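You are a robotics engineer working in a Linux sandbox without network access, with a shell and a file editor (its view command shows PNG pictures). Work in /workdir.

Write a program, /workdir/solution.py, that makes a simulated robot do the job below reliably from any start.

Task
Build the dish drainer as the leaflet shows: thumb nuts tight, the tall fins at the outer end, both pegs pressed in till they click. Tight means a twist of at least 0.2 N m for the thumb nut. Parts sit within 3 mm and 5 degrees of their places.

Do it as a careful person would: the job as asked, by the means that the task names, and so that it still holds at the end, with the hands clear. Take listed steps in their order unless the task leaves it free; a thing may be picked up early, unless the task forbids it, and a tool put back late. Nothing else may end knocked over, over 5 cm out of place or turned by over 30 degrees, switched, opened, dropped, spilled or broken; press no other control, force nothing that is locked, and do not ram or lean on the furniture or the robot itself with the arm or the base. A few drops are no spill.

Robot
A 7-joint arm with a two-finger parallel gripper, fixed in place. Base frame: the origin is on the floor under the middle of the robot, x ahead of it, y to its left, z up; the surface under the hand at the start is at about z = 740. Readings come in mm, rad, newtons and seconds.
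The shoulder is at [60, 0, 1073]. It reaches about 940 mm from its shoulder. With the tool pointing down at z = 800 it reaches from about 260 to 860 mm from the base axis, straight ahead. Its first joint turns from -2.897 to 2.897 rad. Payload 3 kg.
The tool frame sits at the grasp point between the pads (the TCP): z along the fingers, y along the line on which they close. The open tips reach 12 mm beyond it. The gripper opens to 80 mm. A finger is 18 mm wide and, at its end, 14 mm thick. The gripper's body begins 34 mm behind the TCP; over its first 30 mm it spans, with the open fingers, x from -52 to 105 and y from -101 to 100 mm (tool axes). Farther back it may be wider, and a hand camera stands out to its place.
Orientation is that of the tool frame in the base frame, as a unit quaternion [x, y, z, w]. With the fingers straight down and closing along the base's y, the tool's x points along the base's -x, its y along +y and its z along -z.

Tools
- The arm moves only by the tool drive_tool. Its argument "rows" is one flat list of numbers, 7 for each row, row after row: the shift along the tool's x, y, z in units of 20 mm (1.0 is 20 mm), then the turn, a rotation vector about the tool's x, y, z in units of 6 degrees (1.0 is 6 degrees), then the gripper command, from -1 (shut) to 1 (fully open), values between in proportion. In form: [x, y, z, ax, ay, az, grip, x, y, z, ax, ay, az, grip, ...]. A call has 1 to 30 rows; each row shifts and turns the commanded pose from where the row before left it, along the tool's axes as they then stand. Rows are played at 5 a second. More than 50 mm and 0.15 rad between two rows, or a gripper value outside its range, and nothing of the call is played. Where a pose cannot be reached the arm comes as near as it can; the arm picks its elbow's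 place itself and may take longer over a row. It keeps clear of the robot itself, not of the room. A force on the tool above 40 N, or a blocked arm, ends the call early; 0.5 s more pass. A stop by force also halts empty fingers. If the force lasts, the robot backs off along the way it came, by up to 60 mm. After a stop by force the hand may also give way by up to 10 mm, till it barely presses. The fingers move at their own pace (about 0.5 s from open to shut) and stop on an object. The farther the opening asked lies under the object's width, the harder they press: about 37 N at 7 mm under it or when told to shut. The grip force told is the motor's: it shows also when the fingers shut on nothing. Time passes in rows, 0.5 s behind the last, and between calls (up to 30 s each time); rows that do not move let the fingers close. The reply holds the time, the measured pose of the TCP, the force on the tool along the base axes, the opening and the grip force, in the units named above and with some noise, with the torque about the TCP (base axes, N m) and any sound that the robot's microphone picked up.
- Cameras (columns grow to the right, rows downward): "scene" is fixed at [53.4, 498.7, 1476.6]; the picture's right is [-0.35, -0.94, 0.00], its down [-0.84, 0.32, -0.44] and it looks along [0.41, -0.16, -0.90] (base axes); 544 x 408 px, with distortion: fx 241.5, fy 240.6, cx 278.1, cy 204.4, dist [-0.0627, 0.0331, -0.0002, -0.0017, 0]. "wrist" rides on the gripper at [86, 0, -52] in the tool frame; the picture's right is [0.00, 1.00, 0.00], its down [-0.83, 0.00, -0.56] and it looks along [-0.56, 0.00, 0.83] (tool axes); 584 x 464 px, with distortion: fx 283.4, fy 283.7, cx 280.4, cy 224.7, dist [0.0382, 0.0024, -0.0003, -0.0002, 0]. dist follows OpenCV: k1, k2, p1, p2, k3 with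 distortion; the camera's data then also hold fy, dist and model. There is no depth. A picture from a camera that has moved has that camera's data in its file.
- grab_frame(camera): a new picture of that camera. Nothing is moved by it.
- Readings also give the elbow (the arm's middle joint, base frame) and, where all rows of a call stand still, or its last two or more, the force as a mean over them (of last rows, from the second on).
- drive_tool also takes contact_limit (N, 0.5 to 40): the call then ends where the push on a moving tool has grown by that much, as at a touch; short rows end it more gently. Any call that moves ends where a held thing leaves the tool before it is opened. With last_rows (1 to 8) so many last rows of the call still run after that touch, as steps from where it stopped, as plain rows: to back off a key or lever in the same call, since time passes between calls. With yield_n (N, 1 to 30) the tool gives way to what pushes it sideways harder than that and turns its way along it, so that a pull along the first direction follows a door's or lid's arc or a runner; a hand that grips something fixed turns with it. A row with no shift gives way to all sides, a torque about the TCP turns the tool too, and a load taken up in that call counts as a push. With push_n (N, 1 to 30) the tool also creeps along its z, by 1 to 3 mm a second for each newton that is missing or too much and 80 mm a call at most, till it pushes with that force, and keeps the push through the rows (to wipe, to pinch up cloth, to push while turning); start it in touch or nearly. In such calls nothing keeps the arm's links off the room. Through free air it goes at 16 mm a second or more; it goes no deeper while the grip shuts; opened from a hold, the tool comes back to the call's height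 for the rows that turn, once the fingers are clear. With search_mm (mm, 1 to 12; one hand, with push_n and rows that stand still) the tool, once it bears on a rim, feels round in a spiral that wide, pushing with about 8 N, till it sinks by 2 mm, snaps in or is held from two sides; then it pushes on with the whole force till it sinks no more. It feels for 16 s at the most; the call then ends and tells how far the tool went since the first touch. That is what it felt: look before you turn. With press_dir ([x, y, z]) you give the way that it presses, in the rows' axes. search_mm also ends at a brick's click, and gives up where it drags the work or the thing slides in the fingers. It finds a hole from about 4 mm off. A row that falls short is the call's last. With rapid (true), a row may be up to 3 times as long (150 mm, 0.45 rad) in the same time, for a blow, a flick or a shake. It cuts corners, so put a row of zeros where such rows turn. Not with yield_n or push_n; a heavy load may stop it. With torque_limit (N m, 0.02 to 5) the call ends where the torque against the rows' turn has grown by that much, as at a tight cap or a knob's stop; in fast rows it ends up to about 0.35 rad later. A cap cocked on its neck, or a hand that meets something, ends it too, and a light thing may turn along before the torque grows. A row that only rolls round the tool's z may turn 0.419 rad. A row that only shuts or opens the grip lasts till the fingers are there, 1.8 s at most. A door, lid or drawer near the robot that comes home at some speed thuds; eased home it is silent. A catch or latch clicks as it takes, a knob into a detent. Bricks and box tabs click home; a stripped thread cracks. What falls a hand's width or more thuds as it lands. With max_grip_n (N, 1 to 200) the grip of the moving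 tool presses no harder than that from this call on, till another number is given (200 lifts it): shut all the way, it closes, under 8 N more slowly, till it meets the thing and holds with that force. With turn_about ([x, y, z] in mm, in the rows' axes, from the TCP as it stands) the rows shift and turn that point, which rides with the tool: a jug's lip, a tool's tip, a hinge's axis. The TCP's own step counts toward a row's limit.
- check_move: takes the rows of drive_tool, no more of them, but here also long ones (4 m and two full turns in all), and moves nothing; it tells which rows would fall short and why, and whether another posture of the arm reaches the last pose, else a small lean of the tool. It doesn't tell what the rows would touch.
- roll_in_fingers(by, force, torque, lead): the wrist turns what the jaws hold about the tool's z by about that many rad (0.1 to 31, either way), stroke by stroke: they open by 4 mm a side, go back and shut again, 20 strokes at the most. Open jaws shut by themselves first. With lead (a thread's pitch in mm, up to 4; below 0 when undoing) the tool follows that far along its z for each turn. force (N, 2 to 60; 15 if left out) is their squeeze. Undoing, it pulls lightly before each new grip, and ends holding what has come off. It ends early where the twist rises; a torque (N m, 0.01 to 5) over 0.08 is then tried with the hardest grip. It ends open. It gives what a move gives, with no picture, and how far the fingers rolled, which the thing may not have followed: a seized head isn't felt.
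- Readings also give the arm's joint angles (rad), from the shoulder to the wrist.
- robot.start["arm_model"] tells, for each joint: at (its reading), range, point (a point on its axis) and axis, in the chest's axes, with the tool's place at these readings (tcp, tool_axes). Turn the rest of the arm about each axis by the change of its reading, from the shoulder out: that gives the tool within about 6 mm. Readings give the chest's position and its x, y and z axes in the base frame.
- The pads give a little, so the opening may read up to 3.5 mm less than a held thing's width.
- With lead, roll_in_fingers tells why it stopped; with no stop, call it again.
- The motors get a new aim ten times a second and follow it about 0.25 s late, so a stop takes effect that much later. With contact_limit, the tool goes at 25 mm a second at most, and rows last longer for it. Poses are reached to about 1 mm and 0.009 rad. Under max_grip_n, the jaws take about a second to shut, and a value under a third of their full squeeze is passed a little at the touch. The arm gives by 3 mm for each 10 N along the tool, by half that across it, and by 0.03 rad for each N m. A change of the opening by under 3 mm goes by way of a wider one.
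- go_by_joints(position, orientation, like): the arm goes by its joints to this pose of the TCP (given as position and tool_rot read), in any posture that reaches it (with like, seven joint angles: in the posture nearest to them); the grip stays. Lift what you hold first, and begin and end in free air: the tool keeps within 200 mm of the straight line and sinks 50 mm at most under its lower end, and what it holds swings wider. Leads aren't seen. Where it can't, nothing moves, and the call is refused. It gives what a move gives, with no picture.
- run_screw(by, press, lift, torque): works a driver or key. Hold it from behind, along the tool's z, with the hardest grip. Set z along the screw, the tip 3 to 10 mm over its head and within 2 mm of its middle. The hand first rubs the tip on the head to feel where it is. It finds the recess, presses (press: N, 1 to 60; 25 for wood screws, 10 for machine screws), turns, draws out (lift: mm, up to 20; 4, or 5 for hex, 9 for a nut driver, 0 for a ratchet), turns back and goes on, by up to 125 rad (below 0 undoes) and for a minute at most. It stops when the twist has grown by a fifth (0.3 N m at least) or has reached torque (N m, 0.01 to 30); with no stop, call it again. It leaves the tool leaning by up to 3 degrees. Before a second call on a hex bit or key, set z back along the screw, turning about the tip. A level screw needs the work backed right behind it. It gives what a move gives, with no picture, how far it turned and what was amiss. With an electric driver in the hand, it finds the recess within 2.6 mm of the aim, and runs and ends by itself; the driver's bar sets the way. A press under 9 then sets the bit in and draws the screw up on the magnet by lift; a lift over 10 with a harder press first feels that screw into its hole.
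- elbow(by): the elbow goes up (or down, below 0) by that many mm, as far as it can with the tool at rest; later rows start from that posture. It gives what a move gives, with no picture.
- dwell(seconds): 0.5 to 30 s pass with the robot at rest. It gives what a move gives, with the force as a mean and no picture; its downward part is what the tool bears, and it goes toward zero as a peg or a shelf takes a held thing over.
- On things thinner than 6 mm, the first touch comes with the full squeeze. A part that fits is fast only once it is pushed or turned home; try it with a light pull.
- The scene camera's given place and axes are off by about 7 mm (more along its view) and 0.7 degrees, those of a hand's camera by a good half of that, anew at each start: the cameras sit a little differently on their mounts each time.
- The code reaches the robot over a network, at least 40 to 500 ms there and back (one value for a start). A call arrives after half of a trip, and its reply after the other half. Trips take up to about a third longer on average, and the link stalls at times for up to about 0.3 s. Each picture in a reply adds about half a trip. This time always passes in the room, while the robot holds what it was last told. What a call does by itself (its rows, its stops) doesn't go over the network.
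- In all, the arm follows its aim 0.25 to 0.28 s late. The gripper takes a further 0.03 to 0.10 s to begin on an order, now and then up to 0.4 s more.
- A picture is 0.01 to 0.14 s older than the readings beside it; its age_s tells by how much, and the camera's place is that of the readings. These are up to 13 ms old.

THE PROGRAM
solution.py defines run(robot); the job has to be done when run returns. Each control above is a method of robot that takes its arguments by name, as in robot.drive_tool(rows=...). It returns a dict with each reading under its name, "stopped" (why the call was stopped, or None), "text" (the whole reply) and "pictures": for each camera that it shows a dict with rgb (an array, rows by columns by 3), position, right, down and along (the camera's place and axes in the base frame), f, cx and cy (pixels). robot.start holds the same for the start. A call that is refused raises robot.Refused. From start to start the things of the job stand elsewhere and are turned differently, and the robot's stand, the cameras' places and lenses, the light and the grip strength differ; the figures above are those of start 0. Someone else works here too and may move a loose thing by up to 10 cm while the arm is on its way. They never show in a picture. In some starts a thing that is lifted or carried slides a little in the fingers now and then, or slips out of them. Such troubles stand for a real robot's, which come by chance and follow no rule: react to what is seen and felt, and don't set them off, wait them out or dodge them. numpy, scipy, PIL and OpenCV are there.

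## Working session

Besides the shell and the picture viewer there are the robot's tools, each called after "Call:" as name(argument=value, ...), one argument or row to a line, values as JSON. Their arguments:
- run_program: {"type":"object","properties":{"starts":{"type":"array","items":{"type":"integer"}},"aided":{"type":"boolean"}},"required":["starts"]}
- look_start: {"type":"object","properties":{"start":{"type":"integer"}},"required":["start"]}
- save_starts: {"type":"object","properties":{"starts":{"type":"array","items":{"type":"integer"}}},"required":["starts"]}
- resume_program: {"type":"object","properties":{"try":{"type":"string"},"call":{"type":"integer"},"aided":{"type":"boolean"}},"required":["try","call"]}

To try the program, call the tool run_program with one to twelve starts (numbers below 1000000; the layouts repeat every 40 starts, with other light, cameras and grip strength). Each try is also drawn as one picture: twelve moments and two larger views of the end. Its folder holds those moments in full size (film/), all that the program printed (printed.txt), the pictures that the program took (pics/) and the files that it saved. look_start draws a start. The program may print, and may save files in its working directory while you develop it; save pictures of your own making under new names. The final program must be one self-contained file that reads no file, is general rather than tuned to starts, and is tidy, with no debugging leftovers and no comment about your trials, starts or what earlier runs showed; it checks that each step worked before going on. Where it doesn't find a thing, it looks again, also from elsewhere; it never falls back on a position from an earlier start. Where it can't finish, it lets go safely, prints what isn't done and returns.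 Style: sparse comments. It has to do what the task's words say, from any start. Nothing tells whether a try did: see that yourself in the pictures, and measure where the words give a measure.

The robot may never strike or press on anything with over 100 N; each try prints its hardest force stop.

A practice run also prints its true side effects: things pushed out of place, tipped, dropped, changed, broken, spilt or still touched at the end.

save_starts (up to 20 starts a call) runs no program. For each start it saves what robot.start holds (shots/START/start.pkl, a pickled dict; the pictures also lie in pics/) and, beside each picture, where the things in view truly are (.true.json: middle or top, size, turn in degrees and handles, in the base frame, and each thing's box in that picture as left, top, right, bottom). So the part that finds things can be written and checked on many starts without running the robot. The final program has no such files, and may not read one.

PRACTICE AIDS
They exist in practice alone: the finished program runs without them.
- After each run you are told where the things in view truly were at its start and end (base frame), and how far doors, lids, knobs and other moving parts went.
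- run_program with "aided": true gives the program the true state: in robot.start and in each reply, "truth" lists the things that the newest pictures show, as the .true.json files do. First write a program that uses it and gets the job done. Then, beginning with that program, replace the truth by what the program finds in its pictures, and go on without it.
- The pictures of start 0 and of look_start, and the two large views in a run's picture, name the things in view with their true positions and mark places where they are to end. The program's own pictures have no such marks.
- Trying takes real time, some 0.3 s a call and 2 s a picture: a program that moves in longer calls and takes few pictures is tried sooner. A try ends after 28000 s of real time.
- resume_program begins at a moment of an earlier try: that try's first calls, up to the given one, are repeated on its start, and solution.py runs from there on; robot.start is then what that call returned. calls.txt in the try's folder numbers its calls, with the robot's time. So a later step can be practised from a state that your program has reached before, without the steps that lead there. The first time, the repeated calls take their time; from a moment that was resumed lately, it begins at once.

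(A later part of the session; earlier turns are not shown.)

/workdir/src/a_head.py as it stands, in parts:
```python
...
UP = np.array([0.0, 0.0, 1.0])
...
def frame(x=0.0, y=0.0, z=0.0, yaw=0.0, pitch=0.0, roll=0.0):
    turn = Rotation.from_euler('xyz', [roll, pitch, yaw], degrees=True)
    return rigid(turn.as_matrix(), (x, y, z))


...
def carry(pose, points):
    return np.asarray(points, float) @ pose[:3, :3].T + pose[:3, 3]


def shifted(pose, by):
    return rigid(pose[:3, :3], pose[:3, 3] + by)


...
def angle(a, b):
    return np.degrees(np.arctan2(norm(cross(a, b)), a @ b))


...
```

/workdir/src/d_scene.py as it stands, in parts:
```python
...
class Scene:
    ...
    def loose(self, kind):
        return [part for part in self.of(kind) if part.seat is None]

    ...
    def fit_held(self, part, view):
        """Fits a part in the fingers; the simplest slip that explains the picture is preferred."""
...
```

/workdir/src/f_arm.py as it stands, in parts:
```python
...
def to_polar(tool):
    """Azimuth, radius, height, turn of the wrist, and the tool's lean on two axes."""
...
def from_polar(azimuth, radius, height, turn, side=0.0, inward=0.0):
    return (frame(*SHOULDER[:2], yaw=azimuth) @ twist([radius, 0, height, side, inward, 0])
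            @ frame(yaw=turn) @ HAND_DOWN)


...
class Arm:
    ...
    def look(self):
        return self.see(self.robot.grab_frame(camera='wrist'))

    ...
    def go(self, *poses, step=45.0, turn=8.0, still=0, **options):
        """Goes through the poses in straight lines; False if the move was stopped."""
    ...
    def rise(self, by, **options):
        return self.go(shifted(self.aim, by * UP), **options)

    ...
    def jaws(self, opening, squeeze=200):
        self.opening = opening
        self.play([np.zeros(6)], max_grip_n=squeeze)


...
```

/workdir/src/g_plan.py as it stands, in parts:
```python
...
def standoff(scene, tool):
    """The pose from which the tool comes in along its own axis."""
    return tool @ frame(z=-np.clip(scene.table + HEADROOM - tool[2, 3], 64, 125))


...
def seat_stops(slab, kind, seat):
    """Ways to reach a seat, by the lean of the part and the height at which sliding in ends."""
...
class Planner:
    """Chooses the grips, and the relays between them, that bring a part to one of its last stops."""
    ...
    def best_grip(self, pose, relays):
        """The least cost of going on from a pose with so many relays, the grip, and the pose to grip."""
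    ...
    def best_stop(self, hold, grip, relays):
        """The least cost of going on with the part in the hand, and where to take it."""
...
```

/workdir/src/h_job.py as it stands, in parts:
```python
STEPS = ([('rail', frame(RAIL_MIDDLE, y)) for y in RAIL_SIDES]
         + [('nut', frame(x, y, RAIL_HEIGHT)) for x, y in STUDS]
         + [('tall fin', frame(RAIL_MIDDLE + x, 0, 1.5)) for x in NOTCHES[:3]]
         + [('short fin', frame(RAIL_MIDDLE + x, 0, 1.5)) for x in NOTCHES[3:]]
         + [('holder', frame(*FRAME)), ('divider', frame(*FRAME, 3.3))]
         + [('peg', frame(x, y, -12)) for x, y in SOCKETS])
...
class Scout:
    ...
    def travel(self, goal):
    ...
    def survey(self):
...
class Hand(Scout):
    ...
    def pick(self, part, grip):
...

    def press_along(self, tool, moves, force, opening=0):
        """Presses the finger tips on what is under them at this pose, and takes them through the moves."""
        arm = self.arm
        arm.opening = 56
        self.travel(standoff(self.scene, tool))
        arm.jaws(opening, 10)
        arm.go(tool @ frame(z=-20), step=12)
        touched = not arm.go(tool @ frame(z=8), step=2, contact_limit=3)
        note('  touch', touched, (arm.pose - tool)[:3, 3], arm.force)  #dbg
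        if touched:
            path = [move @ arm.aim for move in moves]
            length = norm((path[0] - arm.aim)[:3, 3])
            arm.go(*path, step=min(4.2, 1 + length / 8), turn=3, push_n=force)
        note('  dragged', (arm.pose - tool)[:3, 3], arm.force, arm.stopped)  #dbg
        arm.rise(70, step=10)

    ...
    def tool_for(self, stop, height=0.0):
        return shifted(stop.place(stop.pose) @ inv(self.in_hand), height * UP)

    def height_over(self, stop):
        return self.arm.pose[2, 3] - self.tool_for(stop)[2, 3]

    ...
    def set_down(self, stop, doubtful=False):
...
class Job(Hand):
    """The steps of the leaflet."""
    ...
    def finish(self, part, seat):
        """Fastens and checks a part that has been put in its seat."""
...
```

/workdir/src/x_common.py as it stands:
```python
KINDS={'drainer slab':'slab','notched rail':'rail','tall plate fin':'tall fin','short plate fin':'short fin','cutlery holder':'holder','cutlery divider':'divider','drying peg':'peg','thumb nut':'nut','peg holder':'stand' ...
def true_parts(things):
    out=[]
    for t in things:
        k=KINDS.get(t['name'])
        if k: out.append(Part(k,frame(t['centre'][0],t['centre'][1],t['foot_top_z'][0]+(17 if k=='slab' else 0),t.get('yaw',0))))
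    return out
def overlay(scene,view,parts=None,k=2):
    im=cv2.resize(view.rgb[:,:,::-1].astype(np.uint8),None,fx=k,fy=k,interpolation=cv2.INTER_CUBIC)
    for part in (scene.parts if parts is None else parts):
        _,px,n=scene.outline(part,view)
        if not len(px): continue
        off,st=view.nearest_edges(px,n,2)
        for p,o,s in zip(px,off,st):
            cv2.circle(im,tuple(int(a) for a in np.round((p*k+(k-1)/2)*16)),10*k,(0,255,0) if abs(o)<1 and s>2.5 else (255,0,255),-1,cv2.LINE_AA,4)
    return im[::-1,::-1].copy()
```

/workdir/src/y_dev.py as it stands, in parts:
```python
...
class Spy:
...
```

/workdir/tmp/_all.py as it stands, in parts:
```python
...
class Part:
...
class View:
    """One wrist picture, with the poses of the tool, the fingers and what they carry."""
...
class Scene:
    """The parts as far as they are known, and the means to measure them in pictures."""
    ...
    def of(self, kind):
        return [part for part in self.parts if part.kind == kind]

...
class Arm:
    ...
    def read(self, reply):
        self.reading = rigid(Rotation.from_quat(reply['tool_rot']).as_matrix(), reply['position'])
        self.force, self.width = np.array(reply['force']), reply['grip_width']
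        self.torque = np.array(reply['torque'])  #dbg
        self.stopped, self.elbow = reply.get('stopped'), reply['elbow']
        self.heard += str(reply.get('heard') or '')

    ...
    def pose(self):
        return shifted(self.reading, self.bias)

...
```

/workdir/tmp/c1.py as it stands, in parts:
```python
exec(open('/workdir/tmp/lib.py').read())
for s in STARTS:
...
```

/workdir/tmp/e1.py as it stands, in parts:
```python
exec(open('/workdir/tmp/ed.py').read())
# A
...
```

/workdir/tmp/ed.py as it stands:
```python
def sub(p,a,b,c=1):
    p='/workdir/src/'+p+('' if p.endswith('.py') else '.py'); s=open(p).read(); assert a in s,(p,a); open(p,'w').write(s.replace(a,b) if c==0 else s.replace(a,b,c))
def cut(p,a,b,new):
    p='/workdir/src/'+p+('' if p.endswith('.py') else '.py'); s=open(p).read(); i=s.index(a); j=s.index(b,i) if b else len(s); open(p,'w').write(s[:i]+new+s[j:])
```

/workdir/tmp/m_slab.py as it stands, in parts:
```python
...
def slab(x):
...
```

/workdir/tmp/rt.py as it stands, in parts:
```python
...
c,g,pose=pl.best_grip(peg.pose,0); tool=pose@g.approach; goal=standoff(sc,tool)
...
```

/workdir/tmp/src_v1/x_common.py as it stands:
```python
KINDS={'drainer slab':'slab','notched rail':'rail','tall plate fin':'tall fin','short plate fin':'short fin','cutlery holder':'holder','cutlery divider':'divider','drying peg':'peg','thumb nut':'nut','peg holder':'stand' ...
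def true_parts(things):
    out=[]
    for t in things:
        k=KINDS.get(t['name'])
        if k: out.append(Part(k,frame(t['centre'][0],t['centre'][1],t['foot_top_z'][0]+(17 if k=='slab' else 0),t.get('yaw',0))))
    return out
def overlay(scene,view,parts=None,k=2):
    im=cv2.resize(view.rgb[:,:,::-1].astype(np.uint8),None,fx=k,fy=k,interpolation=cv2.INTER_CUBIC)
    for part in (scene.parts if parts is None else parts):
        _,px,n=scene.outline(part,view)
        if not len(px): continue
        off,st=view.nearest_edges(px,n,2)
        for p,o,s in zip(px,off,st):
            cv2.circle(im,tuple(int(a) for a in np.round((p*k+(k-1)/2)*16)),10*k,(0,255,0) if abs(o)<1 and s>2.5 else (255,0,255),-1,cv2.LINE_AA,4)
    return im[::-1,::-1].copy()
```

```bash
cd /workdir; ls -la . src; echo; ls tmp | wc -l; ls tmp | head -60; echo; du -sh runs shots pics tmp; find runs -type f | wc -l; find runs -type f | head -20; find shots -type f | wc -l; cat build.py; df -h . | tail -1
```

```text
.:
total 156
drwxr-xr-x   8 agent agent   4096 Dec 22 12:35 .
drwxr-xr-x  22 root  root    4096 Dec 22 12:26 ..
-rw-r--r--   1 agent agent    504 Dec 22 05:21 build.py
drwxr-xr-x   2 agent agent   4096 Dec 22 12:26 pics
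drwxr-xr-x 225 agent agent  12288 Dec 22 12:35 runs
drwxr-xr-x  44 agent agent   4096 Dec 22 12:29 shots
-rw-r--r--   1 agent agent 111445 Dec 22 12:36 solution.py
drwxr-xr-x   2 agent agent   4096 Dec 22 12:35 src
drwxr-xr-x   3 agent agent   4096 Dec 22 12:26 start0
drwxr-xr-x  10 agent agent   4096 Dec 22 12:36 tmp

src:
total 140
drwxr-xr-x 2 agent agent  4096 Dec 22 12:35 .
drwxr-xr-x 8 agent agent  4096 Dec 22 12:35 ..
-rw-r--r-- 1 agent agent  2885 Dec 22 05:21 a_head.py
-rw-r--r-- 1 agent agent 11308 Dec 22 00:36 b_shapes.py
-rw-r--r-- 1 agent agent  4401 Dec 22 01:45 c_view.py
-rw-r--r-- 1 agent agent 12922 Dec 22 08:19 d_scene.py
-rw-r--r-- 1 agent agent 11629 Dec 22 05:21 e_find.py
-rw-r--r-- 1 agent agent  8434 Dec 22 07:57 e_later.py
-rw-r--r-- 1 agent agent  6688 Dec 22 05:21 f_arm.py
-rw-r--r-- 1 agent agent 18957 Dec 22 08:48 g_plan.py
-rw-r--r-- 1 agent agent 31619 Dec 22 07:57 h_job.py
-rw-r--r-- 1 agent agent  1005 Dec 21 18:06 x_common.py
-rw-r--r-- 1 agent agent  1601 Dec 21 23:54 y_dev.py

136
_all.py
base.py
c1.py
c2.py
c3.py
c4.py
c5.py
collect_tail.py
d0.png
d1.png
d10.png
d11.png
d12.png
d13.png
d14.png
d2.png
d3.png
d4.png
d5.png
d6.png
d7.png
d8.png
d9.png
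det0.pkl
det1.pkl
det10.pkl
det12.pkl
det22.pkl
det24.pkl
det3.pkl
det30.pkl
det32.pkl
det38.pkl
det4.pkl
det8.pkl
drop_tail.py
e1.py
e2.py
e3.py
e4.py
e5.py
e6.py
e7.py
e8.py
ed.py
f0.png
f1.png
f2.png
f3.png
f4.png
feas.py
ft.py
gt.pkl
h0.png
h1.png
h2.png
h3.png
h4.png
h5.png
lay.py

1.8G	runs
83M	shots
4.0K	pics
62M	tmp
2495
runs/009_start38/c2.pkl
runs/009_start38/v2.pkl
runs/009_start38/calls.txt
runs/009_start38/solution.py
runs/009_start38/c3.pkl
runs/009_start38/c1.pkl
runs/009_start38/v3.pkl
runs/009_start38/c0.pkl
runs/009_start38/v0.pkl
runs/009_start38/printed.txt
runs/009_start38/v1.pkl
runs/009_start38/v5.pkl
runs/009_start38/v4.pkl
runs/009_start38/film.png
runs/015_start0/p065.pkl
runs/015_start0/p079.pkl
runs/015_start0/calls.txt
runs/015_start0/solution.py
runs/015_start0/p063.pkl
runs/015_start0/p049.pkl
280
import sys,glob,re
# build.py -> final; build.py dev [tail.py] -> with logging
src='\n\n'.join(open(f).read().strip('\n')+'\n' for f in sorted(glob.glob('/workdir/src/[a-w]_*.py')))
if len(sys.argv)>1:
    src+=open('/workdir/src/x_common.py').read()+open('/workdir/src/y_dev.py').read()
    if len(sys.argv)>2: src+=open(sys.argv[2]).read()
else: src=''.join(l for l in src.splitlines(True) if '#dbg' not in l)
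open('/workdir/solution.py','w').write(src.rstrip()+'\n')
compile(src,'solution.py','exec')
/dev/vda        252G  3.4G   78G   5% /
```

```bash
cd /workdir; wc -l src/*.py; grep -n "guesses\|sunk" src/e_later.py; grep -n "detail" src/d_scene.py; grep -n "guess.pose\]" src/h_job.py; python3 -m py_compile solution.py && echo compiles
```

```text
   108 src/a_head.py
   268 src/b_shapes.py
    92 src/c_view.py
   229 src/d_scene.py
   234 src/e_find.py
   153 src/e_later.py
   147 src/f_arm.py
   367 src/g_plan.py
   679 src/h_job.py
    16 src/x_common.py
    32 src/y_dev.py
  2325 total
102:        sunk = table - 3 - trials[:, 2, 3] - (trials[:, 2, :3] @ points.T).min(1)
103:        merit = (clues.match(trials, marks, size) - 0.02 * sunk.clip(0)).reshape(-1, 28)
124:def spot_fallen(scene, views, kind, centre, reach, guesses=()):
138:        for pose in [*poses, *(guess for guess in guesses if abs(guess[2, :3] @ rest[2, :3]) > 0.7)]:
224:                detail = grey - smooth[seen] @ np.linalg.lstsq(smooth[seen], grey, rcond=None)[0]
226:                votes += sign * facing ** 3 * min(detail.std() / grey.mean() - 0.07, 0.07)
149:        part, likeness = spot_fallen(scene, close or views, kind, guess.middle, 40, [guess.pose])
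compiles
```

```bash
cd /workdir; cp -r src tmp/src_v9; ls tmp/{lib,ov,sm,jd,ed}.py tmp/gt.pkl tmp/*_tail.py; ls -d tmp/*/
cat > tmp/lib.py <<'E'
import glob,pickle,time,sys,os
_src=''.join(open(f).read() for f in sorted(glob.glob('/workdir/src/[a-w]_*.py')))
open('/workdir/tmp/_all.py','w').write(_src)
exec(compile(_src,'/workdir/tmp/_all.py','exec'))
np.set_printoptions(suppress=True,precision=2,linewidth=200)
def note(*a): print(*a) if 'QUIET' not in os.environ else 0
exec(open('/workdir/src/x_common.py').read())
def load(f):
    o=pickle.load(open(f,'rb')); v=View(o['pictures']['wrist'],o['grip_width']); v.o=o; return v
def scene_of(v):
    sc=Scene(); sc.mount=v.o['mount']; sc.tint=v.o['tint']
    for k,p,s in v.o['parts']:
        q=Part(k,p); q.seat=s; sc.parts.append(q)
    sc.table=sc.of('slab')[0].pose[2,3]-17 if sc.of('slab') else 740
    return sc
E
cat > tmp/ov.py <<'E'
exec(open('/workdir/tmp/lib.py').read())
# ov.py out cols scale files...
out,cols,k=sys.argv[1],int(sys.argv[2]),float(sys.argv[3]); ims=[]
for f in sys.argv[4:]:
    v=load(f); im=cv2.resize(overlay(scene_of(v),v,[] if 'RAW' in os.environ else None),None,fx=k/2,fy=k/2,interpolation=cv2.INTER_AREA)
    cv2.putText(im,f.split('/')[-1][:-4],(3,16),0,0.55,(0,0,255),2); ims.append(im)
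while len(ims)%cols: ims.append(np.zeros_like(ims[0]))
cv2.imwrite(out,np.vstack([np.hstack(ims[i:i+cols]) for i in range(0,len(ims),cols)]))
E
cat > tmp/sm.py <<'E'
import sys,glob,re
nums=lambda s:[float(x) for x in re.findall(r'-?\d+\.?\d*',s)]
for d in sorted(sum([glob.glob('/workdir/runs/%s*'%a) for a in sys.argv[1:]],[])):
    try: L=open(d+'/log.txt').read().splitlines()
    except: print(d,'no log'); continue
    print('==',d.split('/')[-1],L[-1].strip())
    cur=''; n=0; pic=''; out=[]
    for i,l in enumerate(L):
        w=l.split()
        if '[p' in l: pic=w[1][2:6]
        if ' pick ' in l: cur=' '.join(w[2:4]).split('[')[0][:7]; n=0
        bad=any(k in l for k in('GONE','LOST','travel','Error','File "','WARN','FAILED','move holder',' rack ' if i>35 else '@@')) or ('HEARD' in l and 'snap' not in l and 'thud' not in l)
        if 'SETBACK' in l and 'slipped' not in l and 'moved' not in l: bad=True
        if 'LOST' in l: l=w[0]+' SLIP '+l[l.index('['):l.index(']')+1]
        if 'fallen' in l and 'fallen' not in ''.join(L[i+1:i+6]): bad=True
        if ' to ' in l and 'slab' not in l: bad=True
        if 'found' in l and i>35: bad=True
        if 'down [' in l: n+=1; bad=n==12
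        if 'sits' in l:
            v=nums(l.split('[')[1]); bad=max(map(abs,v[:6]))>3 or v[6]<0.5
        if 'in hand' in l:
            v=nums(l.split('hand')[1]); bad=len(v)==11 and (max(v[:5])<0.45 or max(map(abs,v[5:]))>2.5)
        if '  slab [' in l: v=nums(l.split('[')[1]); bad=max(map(abs,v[:2]))>2.5 or v[3]<0.6
        if 'seen' in l: v=nums(l.split('seen')[1]); bad=v[0]<0.5 or max(map(abs,v[1:]))>5
        if bad and not('no route' in l and 'no route' in L[i-1]): out.append(' '.join(['  ',cur,pic,re.sub(r'\.(?=[ \]])','',re.sub(' +',' ',l.split(' in row')[0])).replace('-0 ','0 ')[:110]]))
    print(*out[:30],sep='\n') if out else 0
    if len(out)>30: print('   ...',len(out)-30,'more')
E
cat > tmp/lint.py <<'E'
import ast,re,builtins,collections
s=open('/workdir/solution.py').read(); t=ast.parse(s); L=s.splitlines()
words=collections.Counter(re.findall(r'\w+',s)); bound=set(dir(builtins))
for n in ast.walk(t):
    name=getattr(n,'name',None) if isinstance(n,(ast.FunctionDef,ast.ClassDef,ast.ExceptHandler)) else n.id if isinstance(n,ast.Name) and isinstance(n.ctx,ast.Store) else n.arg if isinstance(n,ast.arg) else (n.asname or n.name) if isinstance(n,ast.alias) else n.attr if isinstance(n,ast.Attribute) and isinstance(n.ctx,ast.Store) else None
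    if name:
        bound.add(name)
        if words[name]<2: print('unused',name)
print('undefined',sorted({n.id for n in ast.walk(t) if isinstance(n,ast.Name)}-bound))
print(len(L),'lines; long',[i+1 for i,l in enumerate(L) if len(l)>110],'leftovers',re.findall(r'dbg|note\(|pickle|open\(|truth|Spy',s))
E
python3 build.py; python3 tmp/lint.py; grep -n "def drag" -A22 src/h_job.py
```

```text
tmp/collect_tail.py
tmp/drop_tail.py
tmp/ed.py
tmp/gt.pkl
tmp/lib.py
tmp/ov.py
tmp/sm.py
tmp/torque_tail.py
tmp/src_v1/
tmp/src_v2/
tmp/src_v3/
tmp/src_v4/
tmp/src_v5/
tmp/src_v6/
tmp/src_v7/
tmp/src_v8/
tmp/src_v9/
unused run
undefined []
2232 lines; long [] leftovers []
307:    def drag(self, part):
308-        """Slides or turns a part that cannot be gripped where it lies."""
309-        self.counts['misses'] = 0
310-        tool, move, opening = plan_drag(self.scene, part)
311-        note('drag', part.kind, part.middle.round(), 'at', tool[:3, 3].round(), 'by', (carry(move, part.middle) - part.middle).round(), heading(move[:3, 0]))  #dbg
312-        self.press_along(tool, [move], 14 if opening else 5, opening)
313-        part.pose = move @ part.pose
314-        self.forget(part)
315-
316-    def nudge(self, part):
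317-        """Presses a peg home, or draws a fin that has stuck upright and rocks it down."""
318-        shifts = np.zeros((8, 3))
319-        if part.kind in FIN_HEIGHTS:
320-            upright = (19 - FIN_HEIGHTS[part.kind]) * part.pose[:3, 2] * (1, 1, 0)
321-            shifts = upright + ROCKING @ self.slab.pose[:3, :2].T
322-        moves = [frame(*shift) for shift in shifts]
323-        tool = press_spot(Room(self.scene, part), part, moves[:1])
324-        note('  WARN nudge', part.kind, shifts[0], tool is not None)  #dbg
325-        if tool is None:
326-            raise Setback(f'there is no room to press on the {part.kind}')
327-        self.press_along(tool, moves, 20 if part.kind == 'peg' else 5)
328-
329-    def let_go(self, opening, stop=None):ls: cannot access 'tmp/jd.py': No such file or directory
```

```bash
cd /workdir; cat > tmp/lim_tail.py <<'E'

def run(robot):
  try:
    robot=Spy(robot); job=Job(robot); job.survey(); sc=job.scene; arm=job.arm
    for opt in ({'contact_limit':15},{'yield_n':10},{}):
        spot=carry(job.slab.pose,(120,-30,0)); tool=from_polar(*to_polar(frame(*spot))[:2],spot[2]+12,20)
        arm.opening=56; job.travel(standoff(sc,tool)); arm.jaws(0,10); arm.go(tool@frame(z=-20),step=12)
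        note('touch',arm.go(tool@frame(z=8),step=2,contact_limit=3),(arm.pose-tool)[:3,3],arm.force)
        try:
            arm.go(shifted(arm.aim,45*job.slab.pose[:3,1]),step=4.2,turn=3,push_n=5,**opt)
            note('TEST',opt,carry(inv(job.slab.pose),arm.pose[:3,3]),arm.force,robot.reply['text'][:420])
        except robot.Refused as e: note('TEST refused',opt,e)
        arm.aim=arm.pose; arm.rise(70,step=10)
  except Exception: note(traceback.format_exc())
  note('END')
E
python3 build.py dev tmp/lim_tail.py
```

```text
(no output)
```

Call:
run_program(
  starts=[224],
  aided=true,
)

```text
start 224: the program ran to its end; ended at 103 s after 39 calls; force stops 2, the hardest at 40 N; side effects: none; picture: runs/040_start224/film.png
truly, at the start (base frame, mm): drainer slab middle [449.0, 421.0, 765.0], turned -45.0 degrees; notched rail middle [269.0, 368.0, 751.0], turned -49.0 degrees; notched rail middle [620.0, 273.0, 751.0], turned -133.0 degrees; tall plate fin middle [152.0, 769.0, 795.0], turned -46.0 degrees; tall plate fin middle [223.0, 696.0, 795.0], turned -46.0 degrees; tall plate fin middle [246.0, 672.0, 795.0], turned -46.0 degrees; short plate fin middle [175.0, 745.0, 779.0], turned -46.0 degrees; short plate fin middle [199.0, 721.0, 779.0], turned -46.0 degrees; short plate fin middle [270.0, 647.0, 779.0], turned -46.0 degrees; cutlery holder middle [822.0, 186.0, 781.0], turned -23.0 degrees; cutlery divider middle [645.0, 200.0, 809.0], turned -44.0 degrees; thumb nut middle [185.0, 508.0, 748.0], turned -37.0 degrees; thumb nut middle [493.0, 163.0, 748.0], turned -150.0 degrees; thumb nut middle [759.0, -6.0, 748.0], turned -131.0 degrees; drying peg middle [685.0, 162.0, 808.0], turned 136.0 degrees; drying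 peg middle [726.0, 123.0, 808.0], turned 136.0 degrees
truly, at the end (base frame, mm): drainer slab middle [449.0, 421.0, 765.0], turned -45.0 degrees; notched rail middle [269.0, 368.0, 751.0], turned -49.0 degrees; notched rail middle [620.0, 273.0, 751.0], turned -133.0 degrees; tall plate fin middle [152.0, 769.0, 795.0], turned -46.0 degrees; tall plate fin middle [223.0, 696.0, 795.0], turned -46.0 degrees; tall plate fin middle [246.0, 672.0, 795.0], turned -46.0 degrees; short plate fin middle [175.0, 745.0, 779.0], turned -46.0 degrees; short plate fin middle [199.0, 721.0, 779.0], turned -46.0 degrees; short plate fin middle [270.0, 647.0, 779.0], turned -46.0 degrees; cutlery holder middle [822.0, 186.0, 781.0], turned -23.0 degrees; cutlery divider middle [645.0, 200.0, 809.0], turned -44.0 degrees; thumb nut middle [185.0, 508.0, 748.0], turned -37.0 degrees; thumb nut middle [58.0, 512.0, 748.0], turned 159.0 degrees; thumb nut middle [759.0, -6.0, 748.0], turned -131.0 degrees; drying peg middle [685.0, 162.0, 808.0], turned 136.0 degrees; drying peg middle [726.0, 123.0, 808.0], turned 136.0 degrees
```

```bash
cd /workdir; d=$(ls -dt runs/*start224 | head -1); echo $d; sed -n '/touch/,$p' $d/log.txt | cut -c1-500
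```

```text
runs/040_start224
  70 touch False [-0.2 -0.5  0.6] [-0.6 -0.2 -0.6]
  72 TEST {'contact_limit': 15} [119.4 -27.   12.7] [-1.1 -0.4  0.1] time_s: 71.5
position: [514.7, 316.8, 769.4]
tool_rot: [-0.459, 0.888, 0.001, -0.002]
force: [-1.1, -0.4, 0.1]
torque: [0.01, -0.01, 0.02]
grip_width: 0.1
grip_force: 5.5
joint angles: [0.742, 0.567, -0.119, 2.169, 0.162, 0.415, -0.463]
elbow: [241.2, 156.3, 1294.2]
joints allow a turn about the tool's z of: [3.142, -4.014]
chest position: [0.2, 0.0, 1073.0]
chest axes: [[1.0, 0.0, 0.0], [0.0, 1.0, 0.0], [0.0, 0.0, 1
  85 touch False [ 0.6 -0.9  0.6] [-1.6 -1.2  3.9]
  86   WARN STOP drive_tool {'push_n': 5, 'yield_n': 10} stopped in row 4: the force on the tool passed its limit at 40 N (the readings are from after the stop); the commanded pose is now the measured one [1.0, -0.3, 0.6]
  86 TEST {'yield_n': 10} [120.6 -22.1  12.7] [ 1.  -0.3  0.6] time_s: 86.2
position: [519.0, 319.4, 769.4]
tool_rot: [-0.459, 0.889, 0.0, 0.0]
force: [1.0, -0.3, 0.6]
torque: [0.04, -0.01, 0.01]
grip_width: 0.0
grip_force: 0.0
joint angles: [0.747, 0.578, -0.124, 2.15, 0.164, 0.424, -0.461]
elbow: [243.4, 158.2, 1292.6]
joints allow a turn about the tool's z of: [3.142, -4.014]
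chest position: [0.2, 0.0, 1073.0]
chest axes: [[1.0, 0.0, 0.0], [0.0, 1.0, 0.0], [0.0, 0.0, 1.0]]
st
  99 touch False [ 0.5 -0.8  0.5] [-0.1  0.5  0.7]
 101   WARN STOP drive_tool {'push_n': 5} stopped in row 6: the force on the tool passed its limit at 40 N (the readings are from after the stop); the commanded pose is now the measured one [0.3, -0.6, 0.9]
 101 TEST {} [119.9 -14.2  12.6] [ 0.3 -0.6  0.9] time_s: 101.1
position: [524.1, 325.5, 769.3]
tool_rot: [-0.459, 0.889, 0.001, 0.0]
force: [0.3, -0.6, 0.9]
torque: [0.03, 0.04, 0.02]
grip_width: 0.0
grip_force: 0.0
joint angles: [0.749, 0.59, -0.124, 2.122, 0.164, 0.438, -0.456]
elbow: [246.2, 159.4, 1291.6]
joints allow a turn about the tool's z of: [3.142, -4.014]
chest position: [0.2, 0.0, 1073.0]
chest axes: [[1.0, 0.0, 0.0], [0.0, 1.0, 0.0], [0.0, 0.0, 1.0]]

 103 END
```

```bash
cd /workdir; cat > tmp/edit9.py <<'E'
exec(open('/workdir/tmp/ed.py').read())
sub('h_job','def press_along(self, tool, moves, force, opening=0):','def press_along(self, tool, moves, force, opening=0, **options):')
sub('h_job','turn=3, push_n=force)','turn=3, push_n=force, **options)')
sub('h_job','''        self.press_along(tool, [move], 14 if opening else 5, opening)
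''','''        force = 14 if opening else 5
        self.press_along(tool, [move], force, opening, contact_limit=force + 10)
''')
E
python3 tmp/edit9.py; cat > tmp/tap_tail.py <<'E'

def run(robot):
  try:
    robot=Spy(robot); job=Job(robot); job.survey(); sc=job.scene; arm=job.arm
    seats=[s for k,s in STEPS if k=='peg']
    for seat,(step,limit) in zip(seats,((1.2,5),(0.6,2.5))):
        peg=sc.loose('peg')[0]; P=Planner(sc,peg,seat_stops(job.slab,'peg',seat)); _,g,peg.pose=P.best_grip(peg.pose,0)
        stop=P.best_stop(g.pose,g,0)[1]; job.pick(peg,g)
        def refit():
            job.travel(job.tool_for(stop,stop.engage+28)); v=job.look(); sc.fit_held(peg,v); job.in_hand=inv(v.tool)@peg.pose
            T=[t for t in robot.truth if t['name']=='drying peg' and t['centre'][2]>820]
            note('TEST true',[(t['centre'],t['tilt']) for t in T],'mine',peg.middle,angle(peg.pose[:3,2],UP))
        refit()
        for rnd in range(3):
            off=11*job.slab.pose[:3,0]
            arm.go(shifted(job.tool_for(stop,stop.engage+4),off),step=6,turn=2)
            for i in range(6):
                arm.rise(-job.height_over(stop)-2.5,step=step,contact_limit=limit); h=job.height_over(stop)
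                arm.rise(4,step=4); arm.go(shifted(job.tool_for(stop,job.height_over(stop)),off))
            note('TEST taps',step,limit,h); refit()
        job.set_down(stop); job.finish(peg,seat)
  except Exception: note(traceback.format_exc())
  note('END')
E
python3 build.py dev tmp/tap_tail.py
```

```text
(no output)
```

Call:
run_program(
  starts=[226,209,210],
  aided=true,
)

```text
start 226: the program ran to its end; ended at 369 s after 209 calls; force stops 0; side effects: none; picture: runs/041_start226/film.png
truly, at the start (base frame, mm): drainer slab middle [414.0, 458.0, 765.0], turned -49.0 degrees; notched rail middle [218.0, 418.0, 751.0], turned 144.0 degrees; notched rail middle [394.0, 210.0, 751.0], turned -51.0 degrees; tall plate fin middle [148.0, 786.0, 795.0], turned -38.0 degrees; tall plate fin middle [229.0, 723.0, 795.0], turned -38.0 degrees; tall plate fin middle [256.0, 703.0, 795.0], turned -38.0 degrees; short plate fin middle [175.0, 765.0, 779.0], turned -38.0 degrees; short plate fin middle [202.0, 744.0, 779.0], turned -38.0 degrees; short plate fin middle [283.0, 682.0, 779.0], turned -38.0 degrees; cutlery holder middle [800.0, 243.0, 781.0], turned -163.0 degrees; cutlery divider middle [554.0, 209.0, 809.0], turned -45.0 degrees; thumb nut middle [186.0, 592.0, 748.0], turned 97.0 degrees; thumb nut middle [-13.0, 664.0, 748.0], turned -168.0 degrees; thumb nut middle [501.0, 80.0, 748.0], turned -9.0 degrees; thumb nut middle [544.0, 108.0, 748.0], turned -70.0 degrees; drying peg middle [594.0, 170.0, 808.0], turned 135.0 degrees
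truly, at the end (base frame, mm): drainer slab middle [414.0, 458.0, 765.0], turned -49.0 degrees; notched rail middle [218.0, 418.0, 751.0], turned 144.0 degrees; notched rail middle [394.0, 210.0, 751.0], turned -51.0 degrees; tall plate fin middle [148.0, 786.0, 795.0], turned -38.0 degrees; tall plate fin middle [229.0, 723.0, 795.0], turned -38.0 degrees; tall plate fin middle [256.0, 703.0, 795.0], turned -38.0 degrees; short plate fin middle [175.0, 765.0, 779.0], turned -38.0 degrees; short plate fin middle [202.0, 744.0, 779.0], turned -38.0 degrees; short plate fin middle [283.0, 682.0, 779.0], turned -38.0 degrees; cutlery holder middle [800.0, 243.0, 781.0], turned -163.0 degrees; cutlery divider middle [554.0, 209.0, 809.0], turned -45.0 degrees; thumb nut middle [186.0, 592.0, 748.0], turned 97.0 degrees; thumb nut middle [-13.0, 664.0, 748.0], turned -168.0 degrees; drying peg middle [438.0, 366.0, 807.0], turned 160.0 degrees; drying peg middle [488.0, 310.0, 807.0], turned 160.0 degrees; peg holder middle [594.0, 170.0, 758.0], turned -45.0 degrees

start 209: the program ran to its end; ended at 322 s after 209 calls; force stops 0; side effects: none; picture: runs/041_start209/film.png
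truly, at the start (base frame, mm): drainer slab middle [573.0, 306.0, 765.0], turned -44.0 degrees; notched rail middle [295.0, 346.0, 751.0], turned -56.0 degrees; notched rail middle [554.0, 131.0, 751.0], turned -50.0 degrees; tall plate fin middle [249.0, 601.0, 795.0], turned -35.0 degrees; tall plate fin middle [333.0, 542.0, 795.0], turned -35.0 degrees; tall plate fin middle [361.0, 523.0, 795.0], turned -35.0 degrees; short plate fin middle [277.0, 581.0, 779.0], turned -35.0 degrees; short plate fin middle [305.0, 562.0, 779.0], turned -35.0 degrees; short plate fin middle [389.0, 503.0, 779.0], turned -35.0 degrees; cutlery holder middle [886.0, 258.0, 781.0], turned 70.0 degrees; cutlery divider middle [771.0, 76.0, 809.0], turned -43.0 degrees; thumb nut middle [146.0, 420.0, 748.0], turned 48.0 degrees; thumb nut middle [115.0, 467.0, 748.0], turned 130.0 degrees; thumb nut middle [611.0, -53.0, 748.0], turned -162.0 degrees; thumb nut middle [697.0, -28.0, 748.0], turned -144.0 degrees; drying peg middle [812.0, 38.0, 808.0], turned 137.0 degrees
truly, at the end (base frame, mm): drainer slab middle [573.0, 306.0, 765.0], turned -44.0 degrees; notched rail middle [295.0, 346.0, 751.0], turned -56.0 degrees; notched rail middle [554.0, 131.0, 751.0], turned -50.0 degrees; tall plate fin middle [249.0, 601.0, 795.0], turned -35.0 degrees; tall plate fin middle [333.0, 542.0, 795.0], turned -35.0 degrees; tall plate fin middle [361.0, 523.0, 795.0], turned -35.0 degrees; short plate fin middle [277.0, 581.0, 779.0], turned -35.0 degrees; short plate fin middle [305.0, 562.0, 779.0], turned -35.0 degrees; short plate fin middle [389.0, 503.0, 779.0], turned -35.0 degrees; cutlery holder middle [886.0, 258.0, 781.0], turned 70.0 degrees; cutlery divider middle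 [771.0, 76.0, 809.0], turned -43.0 degrees; thumb nut middle [146.0, 420.0, 748.0], turned 48.0 degrees; thumb nut middle [115.0, 467.0, 748.0], turned 130.0 degrees; thumb nut middle [611.0, -53.0, 748.0], turned -162.0 degrees; thumb nut middle [697.0, -28.0, 748.0], turned -144.0 degrees; drying peg middle [606.0, 217.0, 808.0], turned 165.0 degrees

start 210: the program ran to its end; ended at 291 s after 207 calls; force stops 0; side effects: none; picture: runs/041_start210/film.png
truly, at the start (base frame, mm): drainer slab middle [507.0, 362.0, 765.0], turned -44.0 degrees; notched rail middle [405.0, 154.0, 751.0], turned 140.0 degrees; notched rail middle [457.0, 178.0, 751.0], turned -48.0 degrees; tall plate fin middle [271.0, 745.0, 795.0], turned -60.0 degrees; tall plate fin middle [322.0, 656.0, 795.0], turned -60.0 degrees; tall plate fin middle [339.0, 627.0, 795.0], turned -60.0 degrees; short plate fin middle [288.0, 715.0, 779.0], turned -60.0 degrees; short plate fin middle [305.0, 686.0, 779.0], turned -60.0 degrees; short plate fin middle [356.0, 597.0, 779.0], turned -60.0 degrees; cutlery holder middle [821.0, 137.0, 781.0], turned -45.0 degrees; cutlery divider middle [687.0, 90.0, 809.0], turned -39.0 degrees; thumb nut middle [213.0, 469.0, 748.0], turned 19.0 degrees; thumb nut middle [133.0, 433.0, 748.0], turned 19.0 degrees; thumb nut middle [569.0, 24.0, 748.0], turned 48.0 degrees; thumb nut middle [622.0, -20.0, 748.0], turned 7.0 degrees; drying peg middle [731.0, 55.0, 808.0], turned 141.0 degrees
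truly, at the end (base frame, mm): drainer slab middle [507.0, 362.0, 765.0], turned -44.0 degrees; notched rail middle [405.0, 154.0, 751.0], turned 140.0 degrees; notched rail middle [457.0, 178.0, 751.0], turned -48.0 degrees; tall plate fin middle [271.0, 745.0, 795.0], turned -60.0 degrees; tall plate fin middle [322.0, 656.0, 795.0], turned -60.0 degrees; tall plate fin middle [339.0, 627.0, 795.0], turned -60.0 degrees; short plate fin middle [288.0, 715.0, 779.0], turned -60.0 degrees; short plate fin middle [305.0, 686.0, 779.0], turned -60.0 degrees; short plate fin middle [356.0, 597.0, 779.0], turned -60.0 degrees; cutlery holder middle [821.0, 137.0, 781.0], turned -45.0 degrees; cutlery divider middle [687.0, 90.0, 809.0], turned -39.0 degrees; thumb nut middle [213.0, 469.0, 748.0], turned 19.0 degrees; thumb nut middle [133.0, 433.0, 748.0], turned 19.0 degrees; thumb nut middle [569.0, 24.0, 748.0], turned 48.0 degrees; thumb nut middle [622.0, -20.0, 748.0], turned 7.0 degrees; drying peg middle [539.0, 273.0, 808.0], turned 165.0 degrees
```

```bash
cd /workdir; for d in runs/041*; do echo == $d; grep "TEST\|in hand\|pick\|down\|Error\|SETB\|LOST" $d/log.txt | sed 's/ in row .*//; s/  */ /g' | cut -c1-120; done
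```

```text
== runs/041_start209
 38 pick peg [813.2 38.1 807.7] w 16.8 at [ 0. 0. 112.] tool [14. 0. -0.] cost 0
 81 in hand 0.95 0.89 0.85 0.87 0.77 [-0.2 0. -0.1 0.5 -0.2 -0. ]
 81 TEST true [([606.0, 216.0, 846.0], 1)] mine [607. 217. 845.1] 0.71
 106 TEST taps 1.2 5 6.21
 107 in hand 0.97 0.92 0.87 0.89 0.74 [-0. 0. -0. -0.2 0.3 -0. ]
 107 TEST true [([605.0, 216.0, 847.0], 0)] mine [606.1 216.8 846.6] 0.25
 134 TEST taps 1.2 5 6.58
 135 in hand 0.97 0.90 0.87 0.89 0.59 [ 0. 0. 0. -0.3 0.7 0. ]
 135 TEST true [([604.0, 215.0, 846.0], 1)] mine [604.8 216.6 845.6] 0.84
 161 TEST taps 1.2 5 6.68
 162 in hand 0.94 0.89 0.84 0.87 0.79 [-0. -0. -0. 0. 0.2 0. ]
 162 TEST true [([605.0, 217.0, 846.0], 1)] mine [605.7 218.7 846. ] 0.27
 164 in hand 0.97 0.89 0.87 0.89 0.83 [-0. -0. 0. 0. 0.1 0. ]
 171 down [0.4 0. 1.5] [ 0.7 0.2 -2.4]
 187 pick peg [854. -0.3 807.7] w 16.8 at [ 0. 0. 112.] tool [17. 0. -0.] cost 0
 204 in hand 0.95 0.89 0.85 0.87 0.77 [-0.2 0. -0.1 0.3 -0.3 -0. ]
 204 TEST true [] mine [662.8 166.6 845.3] 0.61
 233 TEST taps 0.6 2.5 6.35
 234 in hand 0.95 0.89 0.85 0.87 0.77 [-0. 0. 0. -0.1 0. 0. ]
 234 TEST true [] mine [661.1 165.3 847.3] 0.05
 264 TEST taps 0.6 2.5 6.71
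 265 in hand 0.92 0.86 0.82 0.84 0.75 [-0. 0. 0. -0. 0.2 0. ]
 265 TEST true [] mine [659.9 165.8 845.3] 0.38
 294 TEST taps 0.6 2.5 6.36
 295 in hand 0.95 0.90 0.85 0.87 0.75 [-0. 0. 0. -0. 0. 0.]
 295 TEST true [] mine [660.8 164.7 846.5] 0.34
 297 in hand 0.95 0.90 0.87 0.87 0.75 [-0. 0. 0. 0. 0. 0.]
 303 down [-0.9 -0.1 5.6] [ 0.3 -0.9 -0.3]
 305 down [-0.8 -0.6 0.9] [ 0.2 0.4 -2.8]
== runs/041_start210
 34 pick peg [729.9 56.2 808.4] w 16.8 at [ 0. 0. 112.] tool [16. 0. -0.] cost 0
 77 in hand 0.95 0.90 0.85 0.87 0.82 [ 0. 0. 0.1 0.1 -0.1 -0. ]
 77 TEST true [([536.0, 274.0, 847.0], 0)] mine [536.5 275.8 846.8] 0.02
 100 TEST taps 1.2 5 6.33
 101 in hand 0.92 0.87 0.82 0.84 0.79 [ 0. -0. 0. -0.1 0.3 -0. ]
 101 TEST true [([539.0, 272.0, 847.0], 1)] mine [539.5 273.5 846.8] 0.39
 125 TEST taps 1.2 5 6.39
 126 in hand 0.91 0.87 0.82 0.83 0.76 [-0. 0. 0. -0.1 0.3 -0. ]
 126 TEST true [([537.0, 272.0, 846.0], 1)] mine [537.4 274.1 845.8] 0.63
 150 TEST taps 1.2 5 6.18
 151 in hand 0.92 0.91 0.82 0.87 0.79 [ 0. 0. -0. -0.1 0.6 0. ]
 151 TEST true [([538.0, 273.0, 846.0], 1)] mine [537.7 275.1 845.9] 0.56
 152 in hand 0.95 0.91 0.85 0.87 0.82 [-0. -0. -0. 0. 0.2 -0. ]
 158 down [0.3 0.5 1.7] [ 0. 0.2 -2.6]
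 173 pick peg [772.5 20.5 808.4] w 16.8 at [ 0. 0. 112.] tool [19. 0. -0.] cost 0
 188 in hand 0.91 0.86 0.81 0.81 0.74 [-0.1 0. -0. 0.3 -0.1 -0. ]
 188 TEST true [] mine [591.8 221.9 845.3] 0.39
 213 TEST taps 0.6 2.5 6.06
 214 in hand 0.95 0.89 0.85 0.86 0.74 [-0. 0. -0. -0.1 0.1 -0. ]
 214 TEST true [] mine [593.4 221.5 847.3] 0.49
 240 TEST taps 0.6 2.5 6.14
 242 in hand 0.94 0.89 0.84 0.86 0.74 [-0. 0. -0. -0.1 0.2 -0. ]
 242 TEST true [] mine [591.4 221.3 845.8] 0.5
 268 TEST taps 0.6 2.5 6.21
 269 in hand 0.95 0.90 0.85 0.89 0.77 [ 0. 0. -0. -0.1 0.2 0. ]
 269 TEST true [] mine [593.9 222.7 847.2] 0.21
 271 in hand 0.94 0.89 0.84 0.86 0.77 [-0. 0. -0. 0. 0. -0.]
 277 down [ 0.3 -0.2 0.6] [ 0.8 0.2 -4. ]
== runs/041_start226
 43 pick peg [594.6 170.3 808.4] w 16.8 at [ 0. 0. 112.] tool [27. 0. -0.] cost 0
 88 in hand 1.00 0.95 0.90 0.92 0.78 [-0.1 -0. -0. -0.6 -0.2 0. ]
 88 TEST true [([439.0, 365.0, 848.0], 1)] mine [439.7 365.9 848.6] 0.7
 118 TEST taps 1.2 5 6.59
 120 in hand 0.97 0.92 0.87 0.89 0.78 [ 0.1 -0. -0.1 0.5 1.2 0. ]
 120 TEST true [([438.0, 364.0, 847.0], 2)] mine [439.1 364.4 846.8] 1.54
 151 TEST taps 1.2 5 6.25
 152 in hand 0.84 0.89 0.81 0.86 0.79 [-0.5 -0. 0.2 0.1 2.2 -0. ]
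 152 TEST true [([437.0, 364.0, 846.0], 2)] mine [438.1 364.7 846.2] 2.31
 182 TEST taps 1.2 5 5.64
 183 in hand 0.92 0.92 0.82 0.89 0.82 [ 0. -0. -0.1 0. 0.6 -0. ]
 183 TEST true [([438.0, 365.0, 847.0], 1)] mine [439.4 366. 847.3] 0.67
 186 in hand 0.95 0.90 0.85 0.87 0.80 [-0. -0. -0. -0. 0.1 0. ]
 194 down [-0.3 -0.5 0.9] [ 0.4 -0.6 -2.8]
 214 pick peg [634.3 130.7 808.4] w 16.8 at [ 0. 0. 112.] tool [17. 0. 0.] cost 0
 234 in hand 0.98 0.93 0.88 0.90 0.80 [-0.1 -0. -0.1 0.1 -0.1 -0. ]
 234 TEST true [] mine [487.8 307.3 847.4] 0.17
 268 TEST taps 0.6 2.5 6.5
 269 in hand 0.98 0.93 0.88 0.90 0.78 [ 0. -0. 0.1 -0. -0. -0. ]
 269 TEST true [] mine [487.4 309.5 846.8] 0.15
 302 TEST taps 0.6 2.5 6.81
 304 in hand 0.97 0.93 0.87 0.90 0.80 [ 0.2 -0. 0.2 -0. 0.4 -0. ]
 304 TEST true [] mine [488. 309.1 845.9] 0.32
 337 TEST taps 0.6 2.5 6.17
 338 in hand 0.98 0.93 0.88 0.90 0.80 [-0. -0. 0.1 -0. 0.1 -0. ]
 338 TEST true [] mine [486.7 308.6 846.2] 0.15
 340 in hand 0.97 0.92 0.87 0.89 0.77 [-0. -0. 0. -0. -0. 0.]
 348 down [-0.2 -0. 1.3] [-0.1 -0.9 -2.1]
```

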